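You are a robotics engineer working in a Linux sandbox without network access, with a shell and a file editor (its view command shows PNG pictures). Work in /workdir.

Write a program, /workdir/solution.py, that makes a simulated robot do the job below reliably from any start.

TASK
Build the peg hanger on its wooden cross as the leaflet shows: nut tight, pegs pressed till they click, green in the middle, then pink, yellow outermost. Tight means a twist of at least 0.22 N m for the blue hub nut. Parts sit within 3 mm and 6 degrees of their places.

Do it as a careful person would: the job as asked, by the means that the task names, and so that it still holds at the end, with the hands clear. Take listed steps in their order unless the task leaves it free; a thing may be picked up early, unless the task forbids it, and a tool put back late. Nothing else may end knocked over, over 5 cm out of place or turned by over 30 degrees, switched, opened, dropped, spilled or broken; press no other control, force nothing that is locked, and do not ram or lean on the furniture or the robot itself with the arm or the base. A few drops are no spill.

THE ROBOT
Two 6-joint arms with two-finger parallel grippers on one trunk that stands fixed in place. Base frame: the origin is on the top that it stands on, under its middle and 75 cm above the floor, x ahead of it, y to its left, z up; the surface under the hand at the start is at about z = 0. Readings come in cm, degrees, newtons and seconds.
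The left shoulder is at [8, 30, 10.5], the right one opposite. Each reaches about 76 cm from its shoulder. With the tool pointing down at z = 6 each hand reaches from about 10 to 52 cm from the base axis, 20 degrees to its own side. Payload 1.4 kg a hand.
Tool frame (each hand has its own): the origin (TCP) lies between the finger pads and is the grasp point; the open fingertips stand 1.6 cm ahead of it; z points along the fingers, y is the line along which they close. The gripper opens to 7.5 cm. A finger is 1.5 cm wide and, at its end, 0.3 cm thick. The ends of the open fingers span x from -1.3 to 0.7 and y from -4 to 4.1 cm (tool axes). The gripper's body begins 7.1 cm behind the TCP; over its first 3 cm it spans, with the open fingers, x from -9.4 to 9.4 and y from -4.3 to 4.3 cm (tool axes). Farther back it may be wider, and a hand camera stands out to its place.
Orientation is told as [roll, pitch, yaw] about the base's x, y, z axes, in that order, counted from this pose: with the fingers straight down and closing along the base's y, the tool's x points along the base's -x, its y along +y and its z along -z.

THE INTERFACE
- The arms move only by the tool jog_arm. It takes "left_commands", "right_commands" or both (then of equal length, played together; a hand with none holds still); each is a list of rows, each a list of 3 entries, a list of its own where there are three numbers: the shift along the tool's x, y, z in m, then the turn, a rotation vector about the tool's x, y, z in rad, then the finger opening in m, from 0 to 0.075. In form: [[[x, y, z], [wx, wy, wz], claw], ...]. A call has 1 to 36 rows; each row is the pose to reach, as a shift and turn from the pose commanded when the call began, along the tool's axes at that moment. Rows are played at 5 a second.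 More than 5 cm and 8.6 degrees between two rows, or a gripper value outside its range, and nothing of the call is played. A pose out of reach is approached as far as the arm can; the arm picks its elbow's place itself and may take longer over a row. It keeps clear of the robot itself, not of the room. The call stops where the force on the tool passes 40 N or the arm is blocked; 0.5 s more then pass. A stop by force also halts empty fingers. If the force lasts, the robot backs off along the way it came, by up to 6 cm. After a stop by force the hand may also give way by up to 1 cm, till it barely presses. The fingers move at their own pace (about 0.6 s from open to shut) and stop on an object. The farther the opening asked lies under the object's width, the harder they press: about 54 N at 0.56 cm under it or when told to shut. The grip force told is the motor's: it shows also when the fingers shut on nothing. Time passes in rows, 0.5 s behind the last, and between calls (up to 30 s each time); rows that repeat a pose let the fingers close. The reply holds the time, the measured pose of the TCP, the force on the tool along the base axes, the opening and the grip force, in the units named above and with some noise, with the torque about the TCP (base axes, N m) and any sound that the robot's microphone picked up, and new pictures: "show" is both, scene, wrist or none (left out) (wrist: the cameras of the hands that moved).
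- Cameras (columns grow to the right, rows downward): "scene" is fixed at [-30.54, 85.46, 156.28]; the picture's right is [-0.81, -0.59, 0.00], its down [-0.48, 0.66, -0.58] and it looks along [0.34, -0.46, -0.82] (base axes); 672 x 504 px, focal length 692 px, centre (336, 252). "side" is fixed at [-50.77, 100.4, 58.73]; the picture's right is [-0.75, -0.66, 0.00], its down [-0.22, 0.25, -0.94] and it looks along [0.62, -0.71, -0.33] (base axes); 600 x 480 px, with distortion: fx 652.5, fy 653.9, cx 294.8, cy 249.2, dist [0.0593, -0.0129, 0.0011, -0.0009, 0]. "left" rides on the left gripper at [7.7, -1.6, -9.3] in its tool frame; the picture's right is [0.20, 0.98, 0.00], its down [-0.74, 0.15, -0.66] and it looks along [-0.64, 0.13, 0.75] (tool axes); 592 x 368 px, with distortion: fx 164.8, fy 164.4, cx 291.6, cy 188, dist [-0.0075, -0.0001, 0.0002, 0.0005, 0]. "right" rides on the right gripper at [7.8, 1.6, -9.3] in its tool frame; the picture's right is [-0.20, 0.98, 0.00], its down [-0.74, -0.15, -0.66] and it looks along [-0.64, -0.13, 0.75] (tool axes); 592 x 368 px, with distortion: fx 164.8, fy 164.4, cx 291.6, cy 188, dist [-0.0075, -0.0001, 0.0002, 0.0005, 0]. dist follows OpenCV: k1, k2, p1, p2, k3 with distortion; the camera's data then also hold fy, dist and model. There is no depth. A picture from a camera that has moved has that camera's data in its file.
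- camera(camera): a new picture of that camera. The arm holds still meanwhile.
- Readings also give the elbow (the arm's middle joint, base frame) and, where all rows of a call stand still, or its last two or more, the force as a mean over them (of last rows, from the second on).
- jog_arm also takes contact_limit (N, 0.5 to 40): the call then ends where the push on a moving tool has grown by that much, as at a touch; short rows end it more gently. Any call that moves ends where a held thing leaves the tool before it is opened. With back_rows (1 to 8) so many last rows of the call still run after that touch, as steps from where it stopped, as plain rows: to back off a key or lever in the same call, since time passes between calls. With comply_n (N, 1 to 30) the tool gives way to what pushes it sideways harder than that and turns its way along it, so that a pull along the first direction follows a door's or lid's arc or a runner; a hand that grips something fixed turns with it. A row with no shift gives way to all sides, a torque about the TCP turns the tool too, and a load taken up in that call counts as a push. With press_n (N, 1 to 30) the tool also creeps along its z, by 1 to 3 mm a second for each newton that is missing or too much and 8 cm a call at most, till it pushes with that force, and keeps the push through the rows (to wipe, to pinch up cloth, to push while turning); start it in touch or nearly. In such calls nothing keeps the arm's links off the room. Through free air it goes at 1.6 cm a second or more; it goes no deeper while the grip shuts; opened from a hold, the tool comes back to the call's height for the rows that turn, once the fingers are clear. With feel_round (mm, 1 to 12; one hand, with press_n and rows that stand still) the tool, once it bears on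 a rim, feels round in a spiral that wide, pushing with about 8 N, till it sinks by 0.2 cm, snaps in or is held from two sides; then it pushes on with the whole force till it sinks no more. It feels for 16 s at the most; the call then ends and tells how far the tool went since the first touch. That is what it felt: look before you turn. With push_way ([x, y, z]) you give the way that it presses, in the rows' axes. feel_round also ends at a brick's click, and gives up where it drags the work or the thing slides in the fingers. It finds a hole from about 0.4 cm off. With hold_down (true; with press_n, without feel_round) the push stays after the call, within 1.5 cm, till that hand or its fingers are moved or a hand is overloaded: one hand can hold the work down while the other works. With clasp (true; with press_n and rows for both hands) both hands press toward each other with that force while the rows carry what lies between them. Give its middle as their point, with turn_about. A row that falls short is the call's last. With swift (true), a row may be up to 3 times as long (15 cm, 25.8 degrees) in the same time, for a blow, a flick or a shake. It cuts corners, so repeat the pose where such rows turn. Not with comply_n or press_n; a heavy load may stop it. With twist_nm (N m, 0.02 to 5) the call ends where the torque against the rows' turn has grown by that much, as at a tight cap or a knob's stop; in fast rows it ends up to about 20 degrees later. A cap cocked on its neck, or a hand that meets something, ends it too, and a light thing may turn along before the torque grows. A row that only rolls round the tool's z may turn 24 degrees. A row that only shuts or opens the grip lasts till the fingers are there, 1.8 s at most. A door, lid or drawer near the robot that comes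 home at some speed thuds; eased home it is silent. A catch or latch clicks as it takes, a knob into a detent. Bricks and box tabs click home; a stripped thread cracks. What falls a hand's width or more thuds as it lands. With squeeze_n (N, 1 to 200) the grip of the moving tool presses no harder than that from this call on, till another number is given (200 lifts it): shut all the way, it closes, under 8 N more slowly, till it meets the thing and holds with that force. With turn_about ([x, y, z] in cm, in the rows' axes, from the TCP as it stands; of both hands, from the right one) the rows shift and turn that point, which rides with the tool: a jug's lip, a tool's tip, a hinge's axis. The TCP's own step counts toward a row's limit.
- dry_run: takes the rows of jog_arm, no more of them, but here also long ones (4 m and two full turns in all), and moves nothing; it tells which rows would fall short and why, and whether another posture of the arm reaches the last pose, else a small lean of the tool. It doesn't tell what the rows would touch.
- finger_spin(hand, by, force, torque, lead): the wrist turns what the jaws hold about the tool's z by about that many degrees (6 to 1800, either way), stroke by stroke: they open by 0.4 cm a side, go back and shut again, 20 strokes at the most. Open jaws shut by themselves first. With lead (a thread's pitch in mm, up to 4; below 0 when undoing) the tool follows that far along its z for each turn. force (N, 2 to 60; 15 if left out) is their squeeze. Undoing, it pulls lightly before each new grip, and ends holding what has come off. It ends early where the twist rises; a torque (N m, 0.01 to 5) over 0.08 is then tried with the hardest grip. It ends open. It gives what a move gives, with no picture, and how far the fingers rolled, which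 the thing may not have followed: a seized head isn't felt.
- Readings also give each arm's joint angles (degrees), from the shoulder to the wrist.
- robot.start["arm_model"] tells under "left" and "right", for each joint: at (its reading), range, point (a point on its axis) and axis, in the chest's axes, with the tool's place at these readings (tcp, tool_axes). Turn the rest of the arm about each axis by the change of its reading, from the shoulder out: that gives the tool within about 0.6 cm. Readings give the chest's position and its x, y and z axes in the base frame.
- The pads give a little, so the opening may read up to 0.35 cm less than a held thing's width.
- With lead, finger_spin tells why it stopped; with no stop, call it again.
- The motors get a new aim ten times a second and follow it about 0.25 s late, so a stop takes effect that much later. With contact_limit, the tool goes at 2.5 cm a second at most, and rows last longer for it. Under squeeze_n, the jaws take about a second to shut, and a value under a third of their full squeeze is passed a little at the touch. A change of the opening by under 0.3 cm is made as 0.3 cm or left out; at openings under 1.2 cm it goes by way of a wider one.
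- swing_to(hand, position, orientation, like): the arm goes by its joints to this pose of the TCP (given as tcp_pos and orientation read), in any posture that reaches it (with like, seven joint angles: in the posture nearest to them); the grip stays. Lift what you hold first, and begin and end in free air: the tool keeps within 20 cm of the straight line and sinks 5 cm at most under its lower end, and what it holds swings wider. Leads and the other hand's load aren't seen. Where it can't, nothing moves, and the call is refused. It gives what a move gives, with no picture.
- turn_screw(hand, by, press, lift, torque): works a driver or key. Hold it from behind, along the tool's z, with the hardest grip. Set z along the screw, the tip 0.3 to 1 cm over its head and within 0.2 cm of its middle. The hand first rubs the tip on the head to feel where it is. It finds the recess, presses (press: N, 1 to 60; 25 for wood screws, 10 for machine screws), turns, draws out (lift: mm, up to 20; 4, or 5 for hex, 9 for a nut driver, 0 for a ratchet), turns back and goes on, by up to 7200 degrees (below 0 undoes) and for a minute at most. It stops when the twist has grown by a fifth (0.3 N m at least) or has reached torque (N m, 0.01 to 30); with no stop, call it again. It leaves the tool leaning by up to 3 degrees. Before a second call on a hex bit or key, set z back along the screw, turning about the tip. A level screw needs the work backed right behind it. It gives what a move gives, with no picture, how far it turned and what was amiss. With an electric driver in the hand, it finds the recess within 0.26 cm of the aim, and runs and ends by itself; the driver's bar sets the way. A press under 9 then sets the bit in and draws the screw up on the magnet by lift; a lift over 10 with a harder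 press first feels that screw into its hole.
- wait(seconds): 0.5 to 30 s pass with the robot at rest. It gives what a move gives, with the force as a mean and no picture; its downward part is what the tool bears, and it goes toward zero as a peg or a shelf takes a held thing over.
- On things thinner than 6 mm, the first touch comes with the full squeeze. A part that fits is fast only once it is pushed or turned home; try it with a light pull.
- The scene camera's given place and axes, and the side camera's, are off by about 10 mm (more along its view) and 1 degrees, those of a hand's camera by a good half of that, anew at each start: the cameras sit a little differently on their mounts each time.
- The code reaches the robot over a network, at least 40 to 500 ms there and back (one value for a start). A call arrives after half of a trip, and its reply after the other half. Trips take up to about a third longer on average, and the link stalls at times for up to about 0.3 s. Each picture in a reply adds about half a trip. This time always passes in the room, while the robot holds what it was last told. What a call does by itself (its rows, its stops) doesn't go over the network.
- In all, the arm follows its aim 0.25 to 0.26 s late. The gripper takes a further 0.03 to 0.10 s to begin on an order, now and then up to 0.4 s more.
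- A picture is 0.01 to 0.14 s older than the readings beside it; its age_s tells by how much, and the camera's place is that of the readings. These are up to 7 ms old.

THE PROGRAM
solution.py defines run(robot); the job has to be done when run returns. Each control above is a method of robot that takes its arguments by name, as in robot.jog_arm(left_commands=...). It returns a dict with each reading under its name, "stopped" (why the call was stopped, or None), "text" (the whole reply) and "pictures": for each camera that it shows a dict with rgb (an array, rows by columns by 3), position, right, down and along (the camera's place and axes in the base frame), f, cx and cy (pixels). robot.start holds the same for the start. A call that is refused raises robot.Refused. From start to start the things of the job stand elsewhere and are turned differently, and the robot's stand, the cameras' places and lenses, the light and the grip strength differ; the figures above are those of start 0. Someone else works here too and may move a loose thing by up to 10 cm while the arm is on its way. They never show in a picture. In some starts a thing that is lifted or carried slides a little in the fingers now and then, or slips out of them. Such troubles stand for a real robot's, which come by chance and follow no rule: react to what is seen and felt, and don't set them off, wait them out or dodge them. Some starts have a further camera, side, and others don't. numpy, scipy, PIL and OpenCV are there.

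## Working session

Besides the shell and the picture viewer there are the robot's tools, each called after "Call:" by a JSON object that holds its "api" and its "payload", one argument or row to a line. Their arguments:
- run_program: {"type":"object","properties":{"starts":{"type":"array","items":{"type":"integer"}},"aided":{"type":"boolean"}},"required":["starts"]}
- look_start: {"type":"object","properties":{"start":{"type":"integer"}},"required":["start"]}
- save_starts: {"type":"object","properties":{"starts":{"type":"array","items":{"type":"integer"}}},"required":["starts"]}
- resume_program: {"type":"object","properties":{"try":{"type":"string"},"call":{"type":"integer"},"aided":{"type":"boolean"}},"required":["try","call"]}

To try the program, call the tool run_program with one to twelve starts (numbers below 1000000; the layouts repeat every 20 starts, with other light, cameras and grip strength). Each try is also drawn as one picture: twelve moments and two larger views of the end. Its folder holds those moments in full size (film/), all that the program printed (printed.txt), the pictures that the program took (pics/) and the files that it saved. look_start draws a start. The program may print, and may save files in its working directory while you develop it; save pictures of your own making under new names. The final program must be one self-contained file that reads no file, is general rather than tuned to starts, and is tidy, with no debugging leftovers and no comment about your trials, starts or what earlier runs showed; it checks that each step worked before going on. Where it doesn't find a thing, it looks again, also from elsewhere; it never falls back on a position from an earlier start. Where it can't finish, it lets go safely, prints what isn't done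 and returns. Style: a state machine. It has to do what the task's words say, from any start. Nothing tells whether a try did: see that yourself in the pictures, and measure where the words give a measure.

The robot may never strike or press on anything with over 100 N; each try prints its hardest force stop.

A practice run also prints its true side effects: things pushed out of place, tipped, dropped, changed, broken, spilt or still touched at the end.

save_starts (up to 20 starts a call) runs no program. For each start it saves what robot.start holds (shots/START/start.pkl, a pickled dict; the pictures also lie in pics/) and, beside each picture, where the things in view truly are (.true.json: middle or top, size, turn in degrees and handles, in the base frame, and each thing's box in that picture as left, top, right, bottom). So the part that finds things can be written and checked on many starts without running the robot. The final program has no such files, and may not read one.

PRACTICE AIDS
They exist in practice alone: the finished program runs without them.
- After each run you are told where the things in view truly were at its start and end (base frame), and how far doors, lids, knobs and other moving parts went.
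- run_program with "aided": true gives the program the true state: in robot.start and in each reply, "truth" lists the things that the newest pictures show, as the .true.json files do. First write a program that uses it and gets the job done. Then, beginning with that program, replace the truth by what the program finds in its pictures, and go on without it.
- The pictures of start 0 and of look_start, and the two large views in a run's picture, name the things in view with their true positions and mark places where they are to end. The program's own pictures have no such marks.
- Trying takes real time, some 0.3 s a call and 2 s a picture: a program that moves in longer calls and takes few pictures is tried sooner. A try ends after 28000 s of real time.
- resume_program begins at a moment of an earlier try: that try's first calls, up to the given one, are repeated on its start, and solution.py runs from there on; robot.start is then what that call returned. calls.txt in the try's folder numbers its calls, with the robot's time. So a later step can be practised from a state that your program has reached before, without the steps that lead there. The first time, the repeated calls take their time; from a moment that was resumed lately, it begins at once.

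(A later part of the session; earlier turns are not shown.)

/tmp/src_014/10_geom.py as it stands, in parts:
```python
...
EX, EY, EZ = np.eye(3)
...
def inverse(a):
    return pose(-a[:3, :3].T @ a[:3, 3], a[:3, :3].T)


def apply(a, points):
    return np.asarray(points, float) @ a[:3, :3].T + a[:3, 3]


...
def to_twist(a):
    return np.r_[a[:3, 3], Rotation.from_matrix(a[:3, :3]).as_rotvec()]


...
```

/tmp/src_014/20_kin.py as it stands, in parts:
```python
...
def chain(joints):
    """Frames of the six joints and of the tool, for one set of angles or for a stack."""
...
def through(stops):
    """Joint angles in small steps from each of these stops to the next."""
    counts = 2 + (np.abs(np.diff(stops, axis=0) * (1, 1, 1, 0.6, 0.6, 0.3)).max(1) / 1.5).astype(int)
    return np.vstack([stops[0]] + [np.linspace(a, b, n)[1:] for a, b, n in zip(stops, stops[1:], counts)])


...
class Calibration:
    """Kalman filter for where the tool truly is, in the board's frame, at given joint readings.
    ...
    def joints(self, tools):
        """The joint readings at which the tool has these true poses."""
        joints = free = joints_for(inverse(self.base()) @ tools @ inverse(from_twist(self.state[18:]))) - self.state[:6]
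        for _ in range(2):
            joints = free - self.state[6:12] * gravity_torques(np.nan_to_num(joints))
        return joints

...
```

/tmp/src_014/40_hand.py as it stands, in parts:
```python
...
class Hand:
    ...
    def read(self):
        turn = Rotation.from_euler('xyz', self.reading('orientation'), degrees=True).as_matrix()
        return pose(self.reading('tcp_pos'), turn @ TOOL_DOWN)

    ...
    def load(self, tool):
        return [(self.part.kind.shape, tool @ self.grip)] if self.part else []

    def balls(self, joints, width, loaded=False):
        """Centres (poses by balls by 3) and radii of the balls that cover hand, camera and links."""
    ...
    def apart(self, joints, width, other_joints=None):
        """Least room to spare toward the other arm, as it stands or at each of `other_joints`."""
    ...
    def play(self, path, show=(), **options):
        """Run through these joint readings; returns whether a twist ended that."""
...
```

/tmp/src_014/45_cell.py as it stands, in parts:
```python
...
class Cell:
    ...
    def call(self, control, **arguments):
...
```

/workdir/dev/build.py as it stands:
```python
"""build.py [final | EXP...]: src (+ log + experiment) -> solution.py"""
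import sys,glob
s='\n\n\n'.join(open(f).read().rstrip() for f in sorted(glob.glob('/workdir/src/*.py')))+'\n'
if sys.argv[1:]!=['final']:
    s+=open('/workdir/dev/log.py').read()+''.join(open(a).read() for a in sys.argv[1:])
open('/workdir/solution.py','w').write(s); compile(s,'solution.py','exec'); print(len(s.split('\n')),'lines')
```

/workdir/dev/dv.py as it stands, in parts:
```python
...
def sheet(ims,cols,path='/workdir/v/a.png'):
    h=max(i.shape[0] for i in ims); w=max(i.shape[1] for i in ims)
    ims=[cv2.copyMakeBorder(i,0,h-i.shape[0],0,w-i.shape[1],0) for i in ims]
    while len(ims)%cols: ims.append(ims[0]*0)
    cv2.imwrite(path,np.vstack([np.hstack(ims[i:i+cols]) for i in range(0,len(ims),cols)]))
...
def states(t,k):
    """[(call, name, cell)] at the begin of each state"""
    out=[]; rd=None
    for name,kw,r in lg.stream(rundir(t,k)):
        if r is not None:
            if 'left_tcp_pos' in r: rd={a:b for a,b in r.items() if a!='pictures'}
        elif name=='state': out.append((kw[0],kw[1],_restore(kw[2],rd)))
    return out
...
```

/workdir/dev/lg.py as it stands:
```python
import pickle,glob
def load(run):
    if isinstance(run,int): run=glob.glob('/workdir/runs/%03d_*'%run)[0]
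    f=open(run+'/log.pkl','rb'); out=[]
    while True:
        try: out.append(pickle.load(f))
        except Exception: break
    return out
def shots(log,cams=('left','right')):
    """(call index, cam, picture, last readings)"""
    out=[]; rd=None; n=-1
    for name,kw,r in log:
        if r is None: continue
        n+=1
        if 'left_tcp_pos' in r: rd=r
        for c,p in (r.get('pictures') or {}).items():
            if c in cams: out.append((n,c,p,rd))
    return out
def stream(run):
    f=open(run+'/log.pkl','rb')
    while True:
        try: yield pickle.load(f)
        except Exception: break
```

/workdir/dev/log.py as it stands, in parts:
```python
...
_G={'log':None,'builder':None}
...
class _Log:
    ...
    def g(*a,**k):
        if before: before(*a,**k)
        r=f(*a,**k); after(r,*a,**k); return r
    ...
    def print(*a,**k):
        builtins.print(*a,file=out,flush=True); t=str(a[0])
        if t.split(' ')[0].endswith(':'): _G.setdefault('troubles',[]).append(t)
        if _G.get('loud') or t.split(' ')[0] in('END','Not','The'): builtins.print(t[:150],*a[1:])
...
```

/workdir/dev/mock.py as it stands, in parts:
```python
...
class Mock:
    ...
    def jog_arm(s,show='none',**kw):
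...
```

View /workdir/runs/014_start64/film.png

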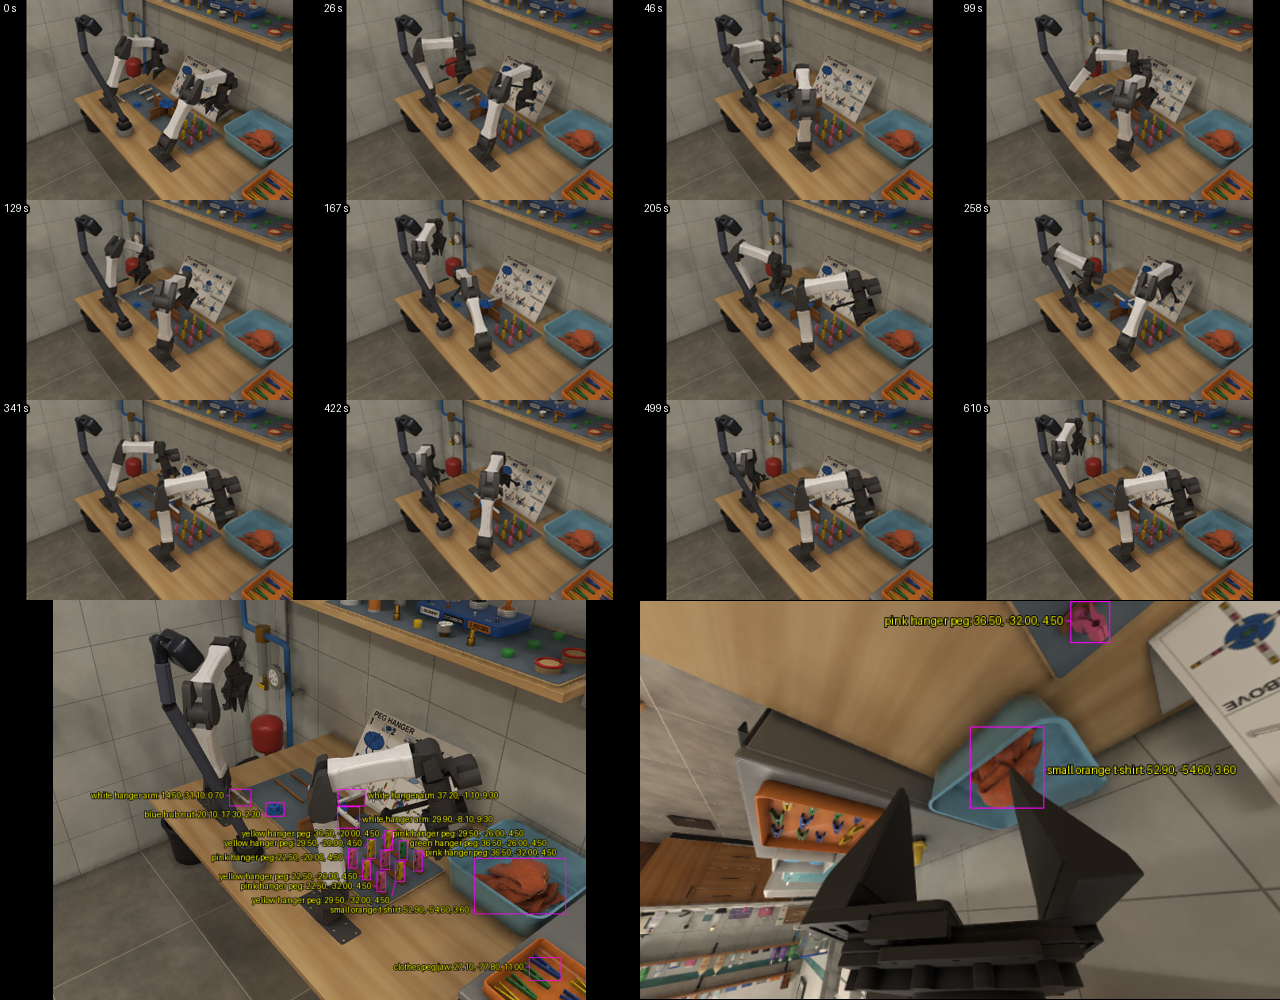

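```bash
cd /workdir; cat > dev/x3.py <<'EOF'

def experiment(b):
    import builtins
    cell=b.cell; R=_G['log']._r; h=cell.hands[0]; rng=np.random.default_rng(0); out=[]
    h.calibration=Calibration(np.eye(4),h.joints())
    def rows(path):
        back=inverse(h.read()); tw=[to_twist(back@h.shoulder@T) for T in chain(path)[-1]]
        return [[(x[:3]/100).tolist(),x[3:].tolist(),0.03] for x in tw]
    q0=np.array([0,-5,115,70,0,0.]); q=h.joints()
    R.jog_arm(left_commands=rows(np.linspace(q,q0,20))) ; cell.call('jog_arm',left_commands=[[[0,0,0],[0,0,0],0.03]])
    def d(q):
        c,r=h.balls(q,3.0); own=np.concatenate([c[:,-12:-8],np.tile(-np.outer((0,4,8),EZ),(len(q),1,1))],1)
        return (np.linalg.norm(c[:,:-16,None]-own[:,None],axis=3)-5.2-r[:-16,None]).min((1,2))
    k=0
    while len(out)<700:
        q=rng.uniform((-80,-45,115,40,-45,-110),(80,10,158,85,45,110)); T=chain(q)[-1]
        if T[2,3]<-10 or T[2,2]>-0.6: continue
        a=q+(0,0,-1,0,0,0)*np.array(rng.uniform(15,30))+np.array([0,1,0,0,0,0])*rng.uniform(0,20)
        line=np.linspace(a,q,26); dd=d(line)
        if dd[0]<3 or dd[-1]>0.5: continue
        path=np.vstack([np.linspace(h.joints(),a,11)[1:-1],line])
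        try: r=R.dry_run(left_commands=rows(path))
        except R.Refused as e: builtins.print('refused',e); continue
        if len(out)<6: builtins.print({a:b for a,b in r.items()})
        out.append((path,r['text']))
    _pk.dump(out,open('guard.pkl','wb'))
EOF
python dev/build.py dev/x3.py
```

```text
2257 lines
```

Call:
{"api": "run_program", "payload": {
  "starts": [4],
  "aided": true
}}

```text
start 4: the program ran to its end; ended at 176 s after 702 calls; force stops 0; side effects: none; picture: runs/015_start4/film.png
truly, at the start (base frame, cm): white hanger arm middle [33.2, 17.0, 2.7], turned 0.0 degrees; white hanger arm middle [14.5, 31.1, 0.7], turned 92.0 degrees; white hanger arm middle [33.2, 26.0, 2.7], turned 0.0 degrees; white hanger arm middle [33.0, 34.5, 1.8], turned 12.0 degrees; blue hub nut middle [20.1, 17.3, 2.3], turned 55.0 degrees; green hanger peg middle [36.5, -26.0, 4.5], turned -90.0 degrees; pink hanger peg middle [22.5, -20.0, 4.5], turned -90.0 degrees; pink hanger peg middle [22.5, -32.0, 4.5], turned -90.0 degrees; pink hanger peg middle [29.5, -26.0, 4.5], turned -90.0 degrees; pink hanger peg middle [36.5, -32.0, 4.5], turned -90.0 degrees; yellow hanger peg middle [22.5, -26.0, 4.5], turned -90.0 degrees; yellow hanger peg middle [29.5, -20.0, 4.5], turned -90.0 degrees; yellow hanger peg middle [29.5, -32.0, 4.5], turned -90.0 degrees; yellow hanger peg middle [36.5, -20.0, 4.5], turned -90.0 degrees; pale blue wash basin middle [53.0, -53.7, 5.0], turned -90.0 degrees; small orange t-shirt middle [52.9, -54.6, 3.6], its own corners (two of the hem, then the upper outer ends) [[61.5, -53.2, 0.6], [53.7, -55.0, 0.5], [48.1, -44.7, 0.5], [58.6, -62.0, 0.5]], the middle of its top edge [43.9, -51.8, 0.6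], 21% lying open
truly, at the end (base frame, cm): white hanger arm middle [33.2, 17.0, 2.7], turned 0.0 degrees; white hanger arm middle [14.5, 31.1, 0.7], turned 92.0 degrees; white hanger arm middle [33.2, 26.0, 2.7], turned 0.0 degrees; white hanger arm middle [33.0, 34.5, 1.8], turned 12.0 degrees; blue hub nut middle [20.1, 17.3, 2.3], turned 55.0 degrees; green hanger peg middle [36.5, -26.0, 4.5], turned -90.0 degrees; pink hanger peg middle [22.5, -20.0, 4.5], turned -90.0 degrees; pink hanger peg middle [22.5, -32.0, 4.5], turned -90.0 degrees; pink hanger peg middle [29.5, -26.0, 4.5], turned -90.0 degrees; pink hanger peg middle [36.5, -32.0, 4.5], turned -90.0 degrees; yellow hanger peg middle [22.5, -26.0, 4.5], turned -90.0 degrees; yellow hanger peg middle [29.5, -20.0, 4.5], turned -90.0 degrees; yellow hanger peg middle [29.5, -32.0, 4.5], turned -90.0 degrees; yellow hanger peg middle [36.5, -20.0, 4.5], turned -90.0 degrees; pale blue wash basin middle [53.0, -53.7, 5.0], turned -90.0 degrees; small orange t-shirt middle [52.9, -54.6, 3.6], its own corners (two of the hem, then the upper outer ends) [[61.5, -53.2, 0.6], [53.7, -55.0, 0.5], [48.1, -44.7, 0.5], [58.6, -62.0, 0.5]], the middle of its top edge [43.9, -51.8, 0.6], 21% lying open
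cm and 1.0 degrees; no clear posture reaches the last pose from here)", 'truth': [{'name': 'white hanger arm', 'centre': [33.2, 17.0, 2.7], 'size': [11.1, 1.6, 2.0], 'yaw': 0.0, 'tilt': 0, 'foot_top_z': [1.7, 3.7]}, {'name': 'white hanger arm', 'centre': [14.5, 31.1, 0.7], 'size': [11.1, 1.6, 2.0], 'yaw': 92.0, 'tilt': 90, 'foot_top_z': [-0.2, 1.6]}, {'name': 'white hanger arm', 'centre': [33.2, 26.0, 2.7], 'size': [11.1, 1.6, 2.0], 'yaw': 0.0, 'tilt': 0, 'foot_top_z': [1.7, 3.7]}, {'name': 'white hanger arm', 'centre': [33.0, 34.5, 1.8], 'size': [11.1, 1.6, 2.0], 'yaw': 12.0, 'tilt': 0, 'foot_top_z': [0.8, 2.8]}, {'name': 'blue hub nut', 'centre': [20.1, 17.3, 2.3], 'size': [5.8, 5.8, 3.0], 'yaw': 55.0, 'tilt': 0, 'foot_top_z': [0.8, 3.8]}, {'name': 'green hanger peg', 'centre': [36.5, -26.0, 4.5], 'size': [2.1, 1.3, 6.2], 'yaw': -90.0, 'tilt': 0, 'foot_top_z': [1.4, 7.6]}, {'name': 'pink hanger peg', 'centre': [22.5, -20.0, 4.5], 'size': [2.1, 1.3, 6.2], 'yaw': -90.0, 'tilt': 0, 'foot_top_z': [1.4, 7.6]}, {'name': 'pink hanger peg', 'centre': [22.5, -32.0, 4.5], 'size': [2.1, 1.3, 6.2], 'yaw': -90.0, 'tilt': 0, 'foot_top_z': [1.4, 7.6]}, {'name': 'pink hanger peg', 'centre': [29.5, -26.0, 4.5], 'size': [2.1, 1.3, 6.2], 'yaw': -90.0, 'tilt': 0, 'foot_top_z': [1.4, 7.6]}, {'name': 'pink hanger peg', 'centre': [36.5, -32.0, 4.5], 'size': [2.1, 1.3, 6.2], 'yaw': -90.0, 'tilt': 0, 'foot_top_z': [1.4, 7.6]}, {'name': 'yellow hanger peg', 'centre': [22.5, -26.0, 4.5], 'size': [2.1, 1.3, 6.2], 'yaw': -90.0, 'tilt': 0, 'foot_top_z': [1.4, 7.6]}, {'name': 'yellow hanger peg', 'centre': [29.5, -20.0, 4.5], 'size': [2.1, 1.3, 6.2], 'yaw': -90.0, 'tilt': 0, 'foot_top_z': [1.4, 7.6]}, {'name': 'yellow hanger peg', 'centre': [29.5, -32.0, 4.5], 'size': [2.1, 1.3, 6.2], 'yaw': -90.0,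 'tilt': 0, 'foot_top_z': [1.4, 7.6]}, {'name': 'yellow hanger peg', 'centre': [36.5, -20.0, 4.5], 'size': [2.1, 1.3, 6.2], 'yaw': -90.0, 'tilt': 0, 'foot_top_z': [1.4, 7.6]}, {'name': 'pale blue wash basin', 'centre': [53.0, -53.7, 5.0], 'size': [30.0, 29.0, 10.0], 'yaw': -90.0, 'tilt': 0, 'foot_top_z': [0.0, 10.0]}, {'name': 'small orange t-shirt', 'centre': [52.9, -54.6, 3.6], 'corners': [[41.9, -52.6, 1.0], [60.2, -64.3, 0.8], [63.3, -54.8, 1.5], [47.9, -43.2, 1.6]], 'top_z': 11.2, 'own_corners': [[61.5, -53.2, 0.6], [53.7, -55.0, 0.5], [48.1, -44.7, 0.5], [58.6, -62.0, 0.5]], 'lies_open': 0.21, 'neck': [43.9, -51.8, 0.6]}], 'pictures': {}}
END t=6 calls=1 cpu=22 rss=114 setbacks=0.0 {}
```

```bash
cd /workdir; python - <<'EOF'
import pickle,collections,re
out=pickle.load(open('runs/015_start4/guard.pkl','rb'))
for p,t in out[:5]: print(p[-1].round(0),[l[:400] for l in t.split('\n') if not l.startswith('truth')][:3])
c=collections.Counter(re.sub(r'[-\d.]+','#',t.split('\n')[0])[:200] for p,t in out); 
for k,v in c.most_common(12): print(v,k)
EOF
```

```text
[ 37. -35. 152.  64. -18. -17.] ["left hand would fall short: row 28, 29, 30, 31, 32, 33, 34, 35 (row 28: the arm would meet the robot's body; short by 0.4 cm and 1.0 degrees; no clear posture reaches the last pose from here; it does with the tool turned by [-12.0, 8.0, -4.0] degrees about the base axes)"]
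[ 21.   6. 134.  83.  -0. -16.] ["left hand would fall short: row 33, 34, 35 (row 33: the arm would meet the robot's body; short by 0.3 cm and 0.0 degrees; no clear posture reaches the last pose from here)"]
[-29. -35. 153.  77.  15. 101.] ["left hand would fall short: row 25, 26, 27, 28, 29, 30, 31, 32, 33, 34, 35 (row 25: the arm would meet the robot's body; short by 0.4 cm and 0.0 degrees; no clear posture reaches the last pose from here)"]
[-79.  -3. 157.  67. -16. -69.] ["left hand would fall short: row 18, 19, 20, 21, 22, 23, 24, 25, 26, 27, 28, 29, 30, 31, 32, 33, 34, 35 (row 18: the arm would meet the robot's body; short by 0.8 cm and 1.0 degrees; no clear posture reaches the last pose from here)"]
[ 48. -19. 150.  67.  14.  91.] ["left hand would fall short: row 26, 27, 28, 29, 30, 31, 32, 33, 34, 35 (row 26: the arm would meet the robot's body; short by 0.3 cm and 0.0 degrees; no clear posture reaches the last pose from here)"]
79 every row is in reach
27 left hand would fall short: row #, #, #, #, #, #, #, #, #, # (row #: the arm would meet the robot's body; short by # cm and # degrees; no clear posture reaches the last pose from here)
27 left hand would fall short: row #, #, #, #, #, #, #, #, # (row #: the arm would meet the robot's body; short by # cm and # degrees; no clear posture reaches the last pose from here)
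26 left hand would fall short: row # (row #: the arm would meet the robot's body; short by # cm and # degrees; no clear posture reaches the last pose from here; it does with the tool turned by [#, #, #] 
26 left hand would fall short: row #, #, #, #, #, #, # (row #: the arm would meet the robot's body; short by # cm and # degrees; no clear posture reaches the last pose from here)
25 left hand would fall short: row #, #, #, #, #, #, #, #, #, #, # (row #: the arm would meet the robot's body; short by # cm and # degrees; no clear posture reaches the last pose from here)
25 left hand would fall short: row #, #, #, #, #, #, #, #, #, #, #, #, #, #, #, #, # (row #: the arm would meet the robot's body; short by # cm and # degrees; no clear posture reaches the last pose from 
25 left hand would fall short: row #, #, #, #, #, #, #, #, #, #, #, #, #, # (row #: the arm would meet the robot's body; short by # cm and # degrees; no clear posture reaches the last pose from here)
25 left hand would fall short: row #, #, #, #, #, #, #, # (row #: the arm would meet the robot's body; short by # cm and # degrees; no clear posture reaches the last pose from here)
24 left hand would fall short: row #, #, #, #, #, #, #, #, #, #, #, #, #, #, #, # (row #: the arm would meet the robot's body; short by # cm and # degrees; no clear posture reaches the last pose from her
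23 left hand would fall short: row #, #, # (row #: the arm would meet the robot's body; short by # cm and # degrees; no clear posture reaches the last pose from here; it does with the tool turned by [#, 
22 left hand would fall short: row #, #, #, #, #, #, #, #, #, #, #, #, #, #, # (row #: the arm would meet the robot's body; short by # cm and # degrees; no clear posture reaches the last pose from here)
```

```bash
cd /workdir; cat > dev/t62.py <<'EOF'
exec(open('/workdir/dev/dv.py').read())
import re,collections
cell=[s for s in states(14,64) if s[1]=='choose'][0][2]
h=cell.hands[0]; h.calibration.state=np.zeros(24); h.calibration.origin=np.eye(4)
out=pickle.load(open('runs/015_start4/guard.pkl','rb')); B=[]; OK=[]
for p,t in out:
    m=re.search(r'\(row (\d+): (.*?);',t)
    if not m: OK.append(p[-1]); continue
    k=int(m[1])-1
    if "robot's body" in m[2] and k>9: B.append((p[k-1]+p[k])/2)
B=np.array(B); pickle.dump((B,np.array(OK)),open('/tmp/B.pkl','wb')); print(len(B),len(OK))
c,r=h.balls(B,3.0); own=np.concatenate([c[:,-12:-8],np.tile(-np.outer((0,4,8),EZ),(len(B),1,1))],1)
D=np.linalg.norm(c[:,:-16,None]-own[:,None],axis=3)-5.2-r[:-16,None]
d=D.min((1,2)); print(np.percentile(d,[0,5,25,50,75,95,100]))
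T=chain(B)[-1]; g=collections.defaultdict(list)
for k in range(len(B)):
    i,j=np.unravel_index(D[k].argmin(),D[k].shape); b=apply(inverse(T[k]),c[k,i])
    g[(round(b[2],1),j)].append(d[k])
for k in sorted(g): print(k,len(g[k]),np.percentile(g[k],[0,25,50,75,100]))
EOF
python dev/t62.py
```

```text
590 79
[-2.02 -0.79 -0.02  0.72  2.72  5.37  8.37]
(np.float64(-7.6), np.int64(0)) 427 [-1.47 -0.11  0.52  2.63  8.37]
(np.float64(-7.6), np.int64(4)) 5 [0.59 0.6  0.61 0.66 1.34]
(np.float64(-7.6), np.int64(5)) 12 [-0.41  0.06  0.35  1.11  5.18]
(np.float64(-7.6), np.int64(6)) 1 [0.86 0.86 0.86 0.86 0.86]
(np.float64(-5.0), np.int64(0)) 20 [-0.47  0.27  0.7   1.61  4.65]
(np.float64(-3.7), np.int64(0)) 34 [-0.07  0.57  1.73  3.98  6.28]
(np.float64(-2.5), np.int64(0)) 12 [0.5  1.42 2.26 2.66 4.27]
(np.float64(-2.5), np.int64(6)) 1 [5.11 5.11 5.11 5.11 5.11]
(np.float64(-1.5), np.int64(0)) 5 [1.06 1.1  2.54 2.74 3.33]
(np.float64(-0.6), np.int64(0)) 1 [2.39 2.39 2.39 2.39 2.39]
(np.float64(-0.6), np.int64(6)) 1 [-0.02 -0.02 -0.02 -0.02 -0.02]
(np.float64(0.2), np.int64(6)) 2 [-2.02 -1.72 -1.43 -1.14 -0.85]
(np.float64(0.9), np.int64(6)) 3 [-1.85 -0.47  0.9   1.97  3.04]
(np.float64(1.5), np.int64(5)) 36 [-0.5   0.18  0.9   2.59  5.45]
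(np.float64(1.5), np.int64(6)) 30 [-1.56  0.27  2.7   3.84  5.38]
```

```bash
cd /workdir; cat >> dev/t62.py <<'EOF'
for k in np.argsort(-d)[:150:6]:
    F=chain(B[k]); ax=apply(inverse(T[k]),np.array([[0,0,0],[0,0,-8.]]))
    print('%.1f'%d[k],B[k].round(0),'tcp',T[k][:3,3].round(1),'axis in tool',ax[0].round(1),ax[1].round(1))
EOF
python dev/t62.py | tail -25
```

```text
8.4 [ 61.  -6. 133.  63. -42.  20.] tcp [15.8  7.9 -3.4] axis in tool [16.5  1.2 -7.2] [17.   6.6 -1.3]
6.8 [-40.  -1. 134.  63. -18.  20.] tcp [  7.8 -11.2  -7.3] axis in tool [14.6 -2.7 -4.5] [13.4  0.3  2.9]
6.4 [-74.   2. 137.  59.  35.  12.] tcp [13.4 -9.5 -6.5] axis in tool [ 12.4 -10.1  -7.5] [  9.  -13.8  -1.3]
6.2 [-21. -33. 134.  64.  22.   7.] tcp [16.   1.1  0.4] axis in tool [13.5 -6.5 -5.8] [15.3 -9.6  1.4]
5.7 [-51. -17. 131.  77. -42.  18.] tcp [ -0.7 -15.    1.3] axis in tool [13.3  5.9 -4.2] [13.5 11.3  1.7]
5.4 [-60.   3. 136.  64.  24.  15.] tcp [12.7 -6.3 -6.9] axis in tool [11.5 -9.5 -5. ] [  7.8 -11.7   1.7]
5.2 [ 57.   8. 130.  74.  26.  -1.] tcp [-0.3 13.  -4.5] axis in tool [11.6 -7.3 -1.5] [  7.3 -10.3   4.6]
5.1 [-34.  -4. 133.  71.  28.   1.] tcp [14.   0.2 -3.6] axis in tool [11.9 -7.5 -3.2] [  9.  -11.    3.4]
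4.8 [-69.  11. 123.  81.   4.  10.] tcp [  6.1 -10.2  -3.9] axis in tool [11.2 -4.3  3.4] [ 6.6 -4.   9.9]
4.6 [  71.   11.  136.   74.   35. -109.] tcp [ -2.   12.8 -10.1] axis in tool [-0.6 16.  -3.7] [ 4.4 12.2  1.3]
4.5 [-68.  -6. 129.  77. -23.  60.] tcp [  2.  -12.9  -3.9] axis in tool [  9.3 -10.   -0.6] [10.5 -6.1  6.3]
4.3 [ -2. -18. 133.  75.  22. -18.] tcp [10.3  4.6 -2.1] axis in tool [11.2 -1.1 -1.9] [10.7 -4.4  5.4]
4.1 [-79. -10. 146.  62. -41. -66.] tcp [-11.4 -14.2  -3.4] axis in tool [-5.  15.5 -8.7] [-10.5  15.2  -2.9]
4.0 [-58.   3. 141.  64. -23. -64.] tcp [ -2.9 -14.5  -7.6] axis in tool [-2.1 15.6 -5.4] [-6.2 13.4  1.1]
3.9 [-64. -30. 132.  79. -27.  40.] tcp [ -0.1 -11.5   0.4] axis in tool [11.  -2.8 -1.9] [13.2  0.1  5.2]
3.7 [-41. -31. 129.  84.  31. -17.] tcp [11.3  0.1  2.9] axis in tool [10.3 -5.3 -1. ] [11.2 -9.3  5.8]
3.6 [ 69. -25. 137.  73.  29. -32.] tcp [-2.1 11.5 -2.5] axis in tool [11.1  1.5 -4.3] [12.5 -2.1  2.7]
3.5 [-67.  16. 135.  73.   6. 105.] tcp [  9.8  -8.1 -10.8] axis in tool [ -9.7 -13.6  -0.8] [-8.9 -8.2  5. ]
3.4 [ 54.  -2. 138.  72.   9.  80.] tcp [ 1.1 13.2 -7.2] axis in tool [ -4.2 -14.2  -2.3] [ -6.  -10.8   4.7]
3.3 [ 55.  -6. 134.  76.  -7.  78.] tcp [ 4.9 11.  -5.9] axis in tool [  0.4 -13.4  -0.5] [  0.6 -10.2   6.8]
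3.1 [-58.   0. 135.  71.  -8.  49.] tcp [ 6.4 -8.4 -7.4] axis in tool [  7.4 -10.3  -1.9] [ 5.9 -7.   5.2]
3.1 [ 61.  -5. 133.  80.  12.  69.] tcp [-1.5 12.8 -3.6] axis in tool [ -3.5 -12.9   0.2] [-6.2 -9.9  7. ]
3.0 [-77. -20. 135.  77.   1. -92.] tcp [ -1.2 -13.5  -3.8] axis in tool [-4.6 13.2 -1. ] [-4.4 11.6  6.8]
2.9 [-65.  -2. 136.  75.  -5.  97.] tcp [ 7.4 -9.  -7.9] axis in tool [ -4.8 -13.2  -1.1] [-3.7 -9.4  5.9]
2.7 [ -6.  -2. 128.  85. -19.  21.] tcp [ 8.1 -4.8 -1.4] axis in tool [9.2 1.6 1.8] [6.1 5.2 8.2]
```

```bash
cd /workdir; sed -i 's/:-16/:-12/g' dev/t62.py; python dev/t62.py | cut -c1-150
```

```text
590 79
[-2.95 -2.32 -0.79 -0.09  0.61  3.1   5.18]
(np.float64(-11.9), np.int64(0)) 14 [-1.64 -1.14 -0.93 -0.22  0.21]
(np.float64(-11.9), np.int64(1)) 97 [-2.95 -2.34 -1.75 -0.78  2.49]
(np.float64(-10.4), np.int64(0)) 55 [-1.42 -0.8  -0.45 -0.1   3.96]
(np.float64(-10.4), np.int64(1)) 31 [-2.34 -2.08 -1.65 -1.05  4.17]
(np.float64(-7.6), np.int64(0)) 315 [-1.47 -0.23  0.15  1.13  4.79]
(np.float64(-7.6), np.int64(4)) 5 [0.59 0.6  0.61 0.66 1.34]
(np.float64(-7.6), np.int64(5)) 10 [-0.41  0.03  0.15  0.82  5.18]
(np.float64(-7.6), np.int64(6)) 1 [0.86 0.86 0.86 0.86 0.86]
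(np.float64(-5.0), np.int64(0)) 11 [-0.47  0.09  0.41  0.99  3.24]
(np.float64(-3.7), np.int64(0)) 12 [-0.07  0.27  0.56  0.61  0.69]
(np.float64(-2.5), np.int64(0)) 3 [0.5  0.61 0.73 1.81 2.89]
(np.float64(-0.6), np.int64(6)) 1 [-0.02 -0.02 -0.02 -0.02 -0.02]
(np.float64(0.2), np.int64(6)) 2 [-2.02 -1.72 -1.43 -1.14 -0.85]
(np.float64(0.9), np.int64(6)) 2 [-1.85 -1.16 -0.47  0.21  0.9 ]
(np.float64(1.5), np.int64(5)) 13 [-0.5  -0.12 -0.03  0.28  4.5 ]
(np.float64(1.5), np.int64(6)) 18 [-1.56 -0.5   1.45  3.11  4.89]
5.2 [-74.  -2. 146.  55. -31. -79.] tcp [ -8.3 -16.1  -8. ] axis in tool [-6.  16.5 -9.1] [-10.3  14.6  -2.6]
4.5 [-60.  -2. 137.  67.  43. -64.] tcp [13.3 -6.4 -6.6] axis in tool [10.7 10.1 -6.7] [13.9  5.1 -1.3]
4.0 [-58.   3. 141.  64. -23. -64.] tcp [ -2.9 -14.5  -7.6] axis in tool [-2.1 15.6 -5.4] [-6.2 13.4  1.1]
3.6 [ 54.  -2. 133.  75.  30. -73.] tcp [ 3.2 12.3 -6.2] axis in tool [ 7.6 11.6 -2.7] [10.   7.2  3.6]
3.4 [-61.  -9. 133.  81. -30. 106.] tcp [  1.9 -13.1  -4.7] axis in tool [  0.7 -14.   -1.4] [  5.1 -11.7   4.8]
3.1 [ -70.   -8.  137.   75.   16. -104.] tcp [  4.7 -11.3  -7.5] axis in tool [-3.5 13.8 -2. ] [-0.7 11.2  5. ]
3.0 [-77. -20. 135.  77.   1. -92.] tcp [ -1.2 -13.5  -3.8] axis in tool [-4.6 13.2 -1. ] [-4.4 11.6  6.8]
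2.8 [-48. -21. 148.  58. -18. -63.] tcp [  1.2 -14.5  -7.2] axis in tool [-0.3 13.9 -8.4] [-2.8 14.3 -0.8]
2.6 [ 39. -15. 136.  75.  29. -57.] tcp [ 5.2 10.4 -4. ] axis in tool [ 9.3  7.4 -3.2] [11.2  3.6  3.5]
2.4 [-69. -21. 139.  77. -34. 108.] tcp [ -1.1 -13.5  -4.5] axis in tool [ -0.1 -13.6  -4.2] [  4.7 -13.    2.2]
2.2 [ 48. -12. 144.  67.  14.  91.] tcp [ 1.5 14.1 -7.3] axis in tool [ -7.5 -13.1  -5.1] [ -9.3 -10.5   2.2]
2.1 [ 39.  -8. 138.  74.  -4.  80.] tcp [ 5.9  8.8 -6.9] axis in tool [ -1.  -12.5  -1.7] [-1.1 -9.1  5.5]
1.9 [-50.   7. 128.  79. -25.  -9.] tcp [  0.9 -13.   -3. ] axis in tool [9.  9.9 0.1] [ 4.1 11.9  6.1]
1.8 [ 66. -26. 150.  64.  29.  84.] tcp [-6.5 14.8 -4.5] axis in tool [ -7.7 -12.3  -8.3] [-11.7 -11.6  -1.4]
1.6 [ 47. -13. 137.  73.  21.  31.] tcp [ 0.6 12.6 -2.8] axis in tool [  4.8 -11.7  -2.9] [  1.4 -12.9   4.2]
1.4 [-68. -41. 147.  65.  -2. -71.] tcp [  0.5 -13.5  -4.6] axis in tool [-0.5 12.4 -6.9] [-0.3 13.9  1. ]
1.3 [-36. -29. 152.  61. -32.  83.] tcp [  5.8 -10.5  -9.1] axis in tool [  1.3 -11.3  -9.8] [  5.4 -10.3  -3. ]
1.2 [-59. -10. 140.  73. -31. -14.] tcp [ -4.2 -11.4  -2.9] axis in tool [ 5.9 10.1 -4.5] [ 1.9 12.9  1.8]
1.1 [-16.  -2. 145.  70. -27. -50.] tcp [  3.7 -12.1  -5.3] axis in tool [-1.4 12.6 -5.3] [-6.6 11.1  0.6]
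1.0 [ 50. -15. 148.  72.  37.  69.] tcp [-5.  14.7 -2.8] axis in tool [ -7.3 -12.   -7.1] [-12.5 -10.5  -1.3]
0.9 [ 45.  -1. 144.  68.   1. -70.] tcp [ 7.8  2.3 -9.3] axis in tool [-0.1 11.7 -4.2] [-1.4  7.7  2.6]
0.8 [ 78.  -7. 147.  71. -35. -44.] tcp [13.1  4.1 -3.6] axis in tool [-1.4 12.5 -6.6] [-7.  12.6 -0.9]
0.7 [-36. -17. 132.  82.   2. -32.] tcp [ 5.4 -6.3 -1.6] axis in tool [5.9 5.9 1. ] [4.  4.4 8.6]
0.7 [ 44. -31. 142.  74.  15.  55.] tcp [ 1.2 12.  -2.6] axis in tool [ -0.3 -11.7  -3.9] [ -2.4 -12.4   3.8]
0.6 [-19. -19. 147.  69.  -9. -71.] tcp [ 5.8 -9.2 -7.1] axis in tool [-2.4 11.6 -5.3] [-4.3  9.8  2.2]
```

```bash
cd /workdir; cat > dev/t63.py <<'EOF'
exec(open('/workdir/dev/dv.py').read())
import re
from scipy.spatial import cKDTree
cell=[s for s in states(14,64) if s[1]=='choose'][0][2]
h=cell.hands[0]; h.calibration.state=np.zeros(24); h.calibration.origin=np.eye(4)
out=pickle.load(open('runs/015_start4/guard.pkl','rb')); Fr=[]
for p,t in out:
    m=re.search(r'\(row (\d+): (.*?);',t); k=int(m[1])-1 if m else len(p)
    Fr+=list(p[max(k-6,0):k])
Fr=np.array(Fr); c,r=h.balls(Fr,3.0); c,r=c[:,:-12],r[:-12]; print(c.shape)
fr=chain(Fr); ims=[]
for name,F in (('static',np.tile(np.eye(4),(len(Fr),1,1))),('swing',fr[0])):
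    loc=np.einsum('nbi,nij->nbj',c-F[:,None,:3,3],F[:,:3,:3])
    for z in (-9,-6,-3,0,3,6):
        g=np.stack(np.meshgrid(np.arange(-15,15,.25),np.arange(-20,20,.25),indexing='ij'),-1); P=np.c_[g.reshape(-1,2),np.full(g.size//2,z)]
        d=np.full(len(P),99.)
        for rad in np.unique(r.round(1)):
            d=np.minimum(d,cKDTree(loc[:,r.round(1)==rad].reshape(-1,3)).query(P)[0]-rad)
        im=(np.clip(d,0,4)*60).reshape(g.shape[:2]).astype(np.uint8); im[::20]=128; im[:,::20]=128
        ims.append(cv2.cvtColor(cv2.resize(im[::-1,::-1],None,fx=2,fy=2,interpolation=cv2.INTER_NEAREST),cv2.COLOR_GRAY2BGR))
sheet(ims,3)
EOF
python dev/t63.py
```

```text
(4200, 83, 3)
```

View /workdir/v/a.png

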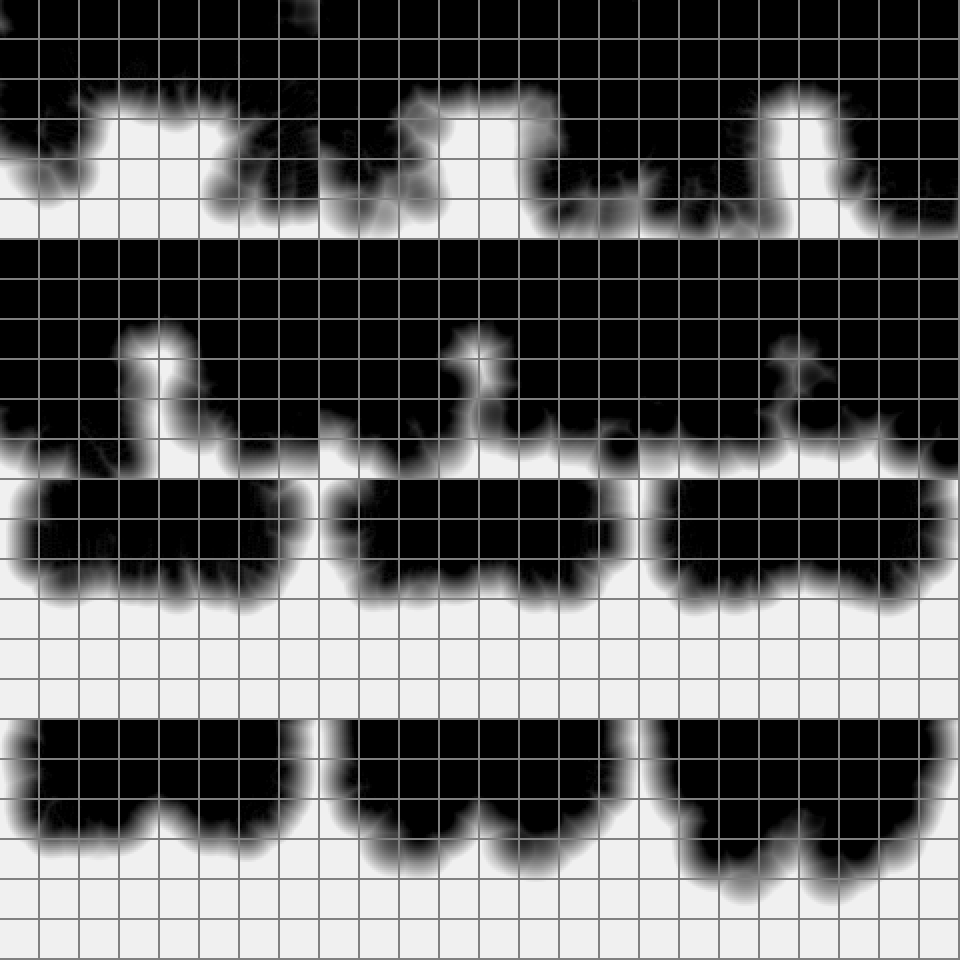

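```bash
cd /workdir; cat > dev/t64.py <<'EOF'
exec(open('/workdir/dev/dv.py').read())
cell=[s for s in states(14,64) if s[1]=='choose'][0][2]
h=cell.hands[0]; h.calibration.state=np.zeros(24); h.calibration.origin=np.eye(4)
B,OK=pickle.load(open('/tmp/B.pkl','rb'))
c,r=h.balls(B,3.0); c,r=c[:,:-12],r[:-12]; fr=chain(B); n=len(r)
cls=np.where(np.arange(n)>=n-4,3,np.where(r>3,2,np.where(r>1.8,1,0)))
def boxd(p,lo,hi): return np.linalg.norm(np.maximum(np.maximum(lo-p,p-hi),0),axis=-1)
sw=np.einsum('nbi,nij->nbj',c,fr[0][:,:3,:3]); ua=np.einsum('nbi,nij->nbj',c-fr[1][:,None,:3,3],fr[1][:,:3,:3])
def parts(x):
    rr=r+np.r_[0,x[:3]][cls]
    return np.stack([(boxd(c,(-20,-x[3],-20),(x[4],x[3],x[5]))-x[6]-rr).min(1),
      (boxd(sw,(0,0,-10),(0,0,x[7]))-x[8]-rr).min(1),
      (boxd(sw,(x[9],-x[13],x[10]),(x[9],x[13],x[10]))-x[11]-rr).min(1),
      (boxd(ua,(0,0,0),(0,0,26))-x[12]-rr).min(1)],1)
best=None
for s in range(6):
    x0=np.array([0,0,0,9,2,-8,2,-2,4,2,0,5,3.5,1.])+np.random.default_rng(s).normal(size=14)*0.5*(s>0)
    f=optimize.least_squares(lambda x:np.r_[parts(x).min(1),0.1*(x-x0)],x0,loss='soft_l1',f_scale=0.3)
    if best is None or f.cost<best.cost: best=f
x=best.x; P=parts(x); d=P.min(1); print(x,best.cost,np.percentile(d,[0,5,25,50,75,95,100]))
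for k in range(4): m=P.argmin(1)==k; print(k,m.sum(),m.any() and np.percentile(d[m],[0,5,25,50,75,95,100]))
own=np.concatenate([h.balls(B,3.0)[0][:,-12:-8],np.tile(-np.outer((0,4,8),EZ),(len(B),1,1))],1)
D=(np.linalg.norm(c[:,:,None]-own[:,None],axis=3)-5.2-r[:,None]); m=(P[:,0]>1)
for q in range(4): mm=m&(cls[D.min(2).argmin(1)]==q); print('old, no plate, class',q,mm.sum(),mm.any() and np.percentile(D.min((1,2))[mm],[0,5,25,50,75,95,100]))
EOF
python dev/t64.py
```

```text
[ -0.68  -2.61  -0.1   10.36   3.45  -5.57  -0.24   4.87   2.67  15.09   8.29  76.56   2.66 -77.5 ] 9.48175190314408 [-0.34 -0.18 -0.08 -0.01  0.07  0.26  0.66]
0 24 [-0.31 -0.18 -0.09  0.02  0.09  0.16  0.24]
1 5 [-0.13 -0.11 -0.05 -0.03  0.1   0.1   0.1 ]
2 541 [-0.22 -0.18 -0.08 -0.01  0.07  0.26  0.66]
3 20 [-0.34 -0.2  -0.08  0.    0.07  0.21  0.31]
old, no plate, class 0 35 [-0.47 -0.18  0.09  0.31  0.58  1.01  3.24]
old, no plate, class 1 251 [-1.47 -0.94 -0.3   0.03  0.46  2.65  4.79]
old, no plate, class 2 0 False
old, no plate, class 3 174 [-2.95 -2.56 -2.08 -1.16 -0.46  0.4   3.96]
```

```bash
cd /workdir; sed -i "s/x0,loss='soft_l1',f_scale=0.3)/x0,loss='soft_l1',f_scale=0.3,bounds=(X0-4,X0+4))/; s/^best=None/best=None; X0=np.array([0,0,0,9,2,-8,4,-2,4,2,0,5,4,4.])/; s/x0=np.array(\[0,0,0,9,2,-8,2,-2,4,2,0,5,3.5,1.\])/x0=np.array([0,0,0,9,2,-8,2,-2,4,2,0,4,3.5,1.5])/" dev/t64.py; python dev/t64.py
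```

```text
[-0.71 -0.45 -0.43 10.92  4.   -4.42  0.   -1.71  2.91  2.01  0.55  4.75  3.38  0.  ] 22.963659652379587 [-1.12 -0.53 -0.22 -0.06  0.14  0.64  1.54]
0 211 [-1.12 -0.58 -0.23 -0.11  0.04  0.42  0.99]
1 0 False
2 284 [-0.81 -0.44 -0.19 -0.01  0.18  0.6   1.13]
3 95 [-0.73 -0.46 -0.26 -0.01  0.36  1.21  1.54]
old, no plate, class 0 19 [-0.14 -0.07  0.19  0.41  0.56  0.73  0.73]
old, no plate, class 1 152 [-1.47 -1.16 -0.37 -0.15  0.14  0.57  0.98]
old, no plate, class 2 0 False
old, no plate, class 3 126 [-2.68 -2.54 -2.14 -1.16 -0.48  0.02  0.58]
```

```bash
cd /workdir; cat > dev/x4.py <<'EOF'

def experiment(b):
    import builtins
    cell=b.cell; R=_G['log']._r; rng=np.random.default_rng(0); out=[]
    for h in cell.hands: h.calibration=Calibration(h.shoulder,h.joints())
    h,o=cell.hands
    def rows(h,path,w):
        back=inverse(h.read()); tw=[to_twist(back@h.shoulder@T) for T in chain(path)[-1]]
        return [[(x[:3]/100).tolist(),x[3:].tolist(),w] for x in tw]
    def move(h,q):
        h.opening=1.3; h.play(through([h.joints(),q])[::2]); h.play(np.array([q,q]))
    move(h,np.array([20,-10,85,80,0,0.])); move(o,np.array([-20,-10,85,80,0,0.])); move(o,np.array([20,-10,85,80,0,0.]))
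    for k in range(16):
        while True:
            q=rng.uniform((25,-30,30,40,-40,-100),(70,40,110,85,40,100)); T=o.shoulder@chain(q)[-1]
            line=through([o.joints(),q])
            if 21<T[2,3]<27 and T[2,2]<-0.7 and T[0,3]<38 and -14<T[1,3]<10 and (o.shoulder@chain(line)[-1])[:,2,3].min()>18 and o.apart(line,1.3).min()>1 and o.balls(line,1.3)[0][...,0].max()<50 and o.balls(line,1.3)[0][:,:-12,0].min()>11: break
        move(o,q); n=0
        while n<50:
            q=rng.uniform((-75,-40,30,40,-40,-100),(-15,40,130,85,40,100)); T=h.shoulder@chain(q)[-1]
            if not(9<T[2,3]<30 and T[2,2]<-0.6): continue
            a=q+np.array([rng.uniform(15,35),0,0,0,0,0]); line=np.linspace(a,q,28); dd=h.apart(line,1.3)
            if dd[0]<4 or dd[-1]>-4: continue
            path=np.vstack([np.linspace(h.joints(),a,9)[1:-1],line])
            try: r=R.dry_run(left_commands=rows(h,path,0.013))
            except R.Refused as e: continue
            out.append((path,o.joints(),r['text'].split('\n')[0])); n+=1
        _pk.dump((out,h.shoulder,o.shoulder),open('guard.pkl','wb'))
EOF
python dev/build.py dev/x4.py
```

```text
2259 lines
```

Call:
{"api": "run_program", "payload": {
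  "starts": [4],
  "aided": true
}}

```text
start 4: the program crashed; ended at 76 s after 163 calls; force stops 0; side effects: none; picture: runs/016_start4/film.png
truly, at the start (base frame, cm): white hanger arm middle [33.2, 17.0, 2.7], turned 0.0 degrees; white hanger arm middle [14.5, 31.1, 0.7], turned 92.0 degrees; white hanger arm middle [33.2, 26.0, 2.7], turned 0.0 degrees; white hanger arm middle [33.0, 34.5, 1.8], turned 12.0 degrees; blue hub nut middle [20.1, 17.3, 2.3], turned 55.0 degrees; green hanger peg middle [36.5, -26.0, 4.5], turned -90.0 degrees; pink hanger peg middle [22.5, -20.0, 4.5], turned -90.0 degrees; pink hanger peg middle [22.5, -32.0, 4.5], turned -90.0 degrees; pink hanger peg middle [29.5, -26.0, 4.5], turned -90.0 degrees; pink hanger peg middle [36.5, -32.0, 4.5], turned -90.0 degrees; yellow hanger peg middle [22.5, -26.0, 4.5], turned -90.0 degrees; yellow hanger peg middle [29.5, -20.0, 4.5], turned -90.0 degrees; yellow hanger peg middle [29.5, -32.0, 4.5], turned -90.0 degrees; yellow hanger peg middle [36.5, -20.0, 4.5], turned -90.0 degrees; pale blue wash basin middle [53.0, -53.7, 5.0], turned -90.0 degrees; small orange t-shirt middle [52.9, -54.6, 3.6], its own corners (two of the hem, then the upper outer ends) [[61.5, -53.2, 0.6], [53.7, -55.0, 0.5], [48.1, -44.7, 0.5], [58.6, -62.0, 0.5]], the middle of its top edge [43.9, -51.8, 0.6], 21% lying open
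truly, at the end (base frame, cm): white hanger arm middle [33.2, 17.0, 2.7], turned 0.0 degrees; white hanger arm middle [14.5, 31.1, 0.7], turned 92.0 degrees; white hanger arm middle [33.2, 26.0, 2.7], turned 0.0 degrees; white hanger arm middle [33.0, 34.5, 1.8], turned 12.0 degrees; blue hub nut middle [20.1, 17.3, 2.3], turned 55.0 degrees; green hanger peg middle [36.5, -26.0, 4.5], turned -90.0 degrees; pink hanger peg middle [22.5, -20.0, 4.5], turned -90.0 degrees; pink hanger peg middle [22.5, -32.0, 4.5], turned -90.0 degrees; pink hanger peg middle [29.5, -26.0, 4.5], turned -90.0 degrees; pink hanger peg middle [36.5, -32.0, 4.5], turned -90.0 degrees; yellow hanger peg middle [22.5, -26.0, 4.5], turned -90.0 degrees; yellow hanger peg middle [29.5, -20.0, 4.5], turned -90.0 degrees; yellow hanger peg middle [29.5, -32.0, 4.5], turned -90.0 degrees; yellow hanger peg middle [36.5, -20.0, 4.5], turned -90.0 degrees; blue hanger hub middle [30.0, -1.0, 5.9], turned -90.0 degrees; peg hanger board middle [30.0, -1.0, 4.1], turned -90.0 degrees
Traceback (most recent call last):
  File "solution.py", line 1395, in call
    self.readings = getattr(self.robot, control)(**arguments)
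                    ~~~~~~~~~~~~~~~~~~~~~~~~~~~~^^^^^^^^^^^^^
  File "solution.py", line 2163, in call
    r=f(**kw); s.n+=1; s.t=r.get('time',s.t)
Refused: row 2 steps farther than a row can; nothing moved

The above exception was the direct cause of the following exception:

Traceback (most recent call last):
  File "solution.py", line 2228, in run
    if 'experiment' in globals(): experiment(b)
                                  ~~~~~~~~~~^^^
  File "solution.py", line 2248, in experiment
    move(o,q); n=0
    ~~~~^^^^^
  File "solution.py", line 2241, in move
    h.opening=1.3; h.play(through([h.joints(),q])[::2]); h.play(np.array([q,q]))
                   ~~~~~~^^^^^^^^^^^^^^^^^^^^^^^^^^^^^^
  File "solution.py", line 1214, in play
    if self.jog(twists, () if targets else show, **options):
       ~~~~~~~~^^^^^^^^^^^^^^^^^^^^^^^^^^^^^^^^^^^^^^^^^^^^
  File "solution.py", line 2182, in g
    r=f(*a,**k); after(r,*a,**k); return r
  File "solution.py", line 1183, in jog
    reply = self.cell.call('jog_arm', show='wrist' if show else 'none', **commands, **options)
  File "solution.py", line 1397, in call
    raise Trouble(f'{control} was refused: {refusal}') from refusal
<run_path>.Trouble: jog_arm was refused: row 2 steps farther than a row can; nothing moved
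```

```bash
cd /workdir; sed -i 's/through(\[h.joints(),q\])\[::2\]/through([h.joints(),q])/' dev/x4.py; python dev/build.py dev/x4.py
```

```text
2259 lines
```

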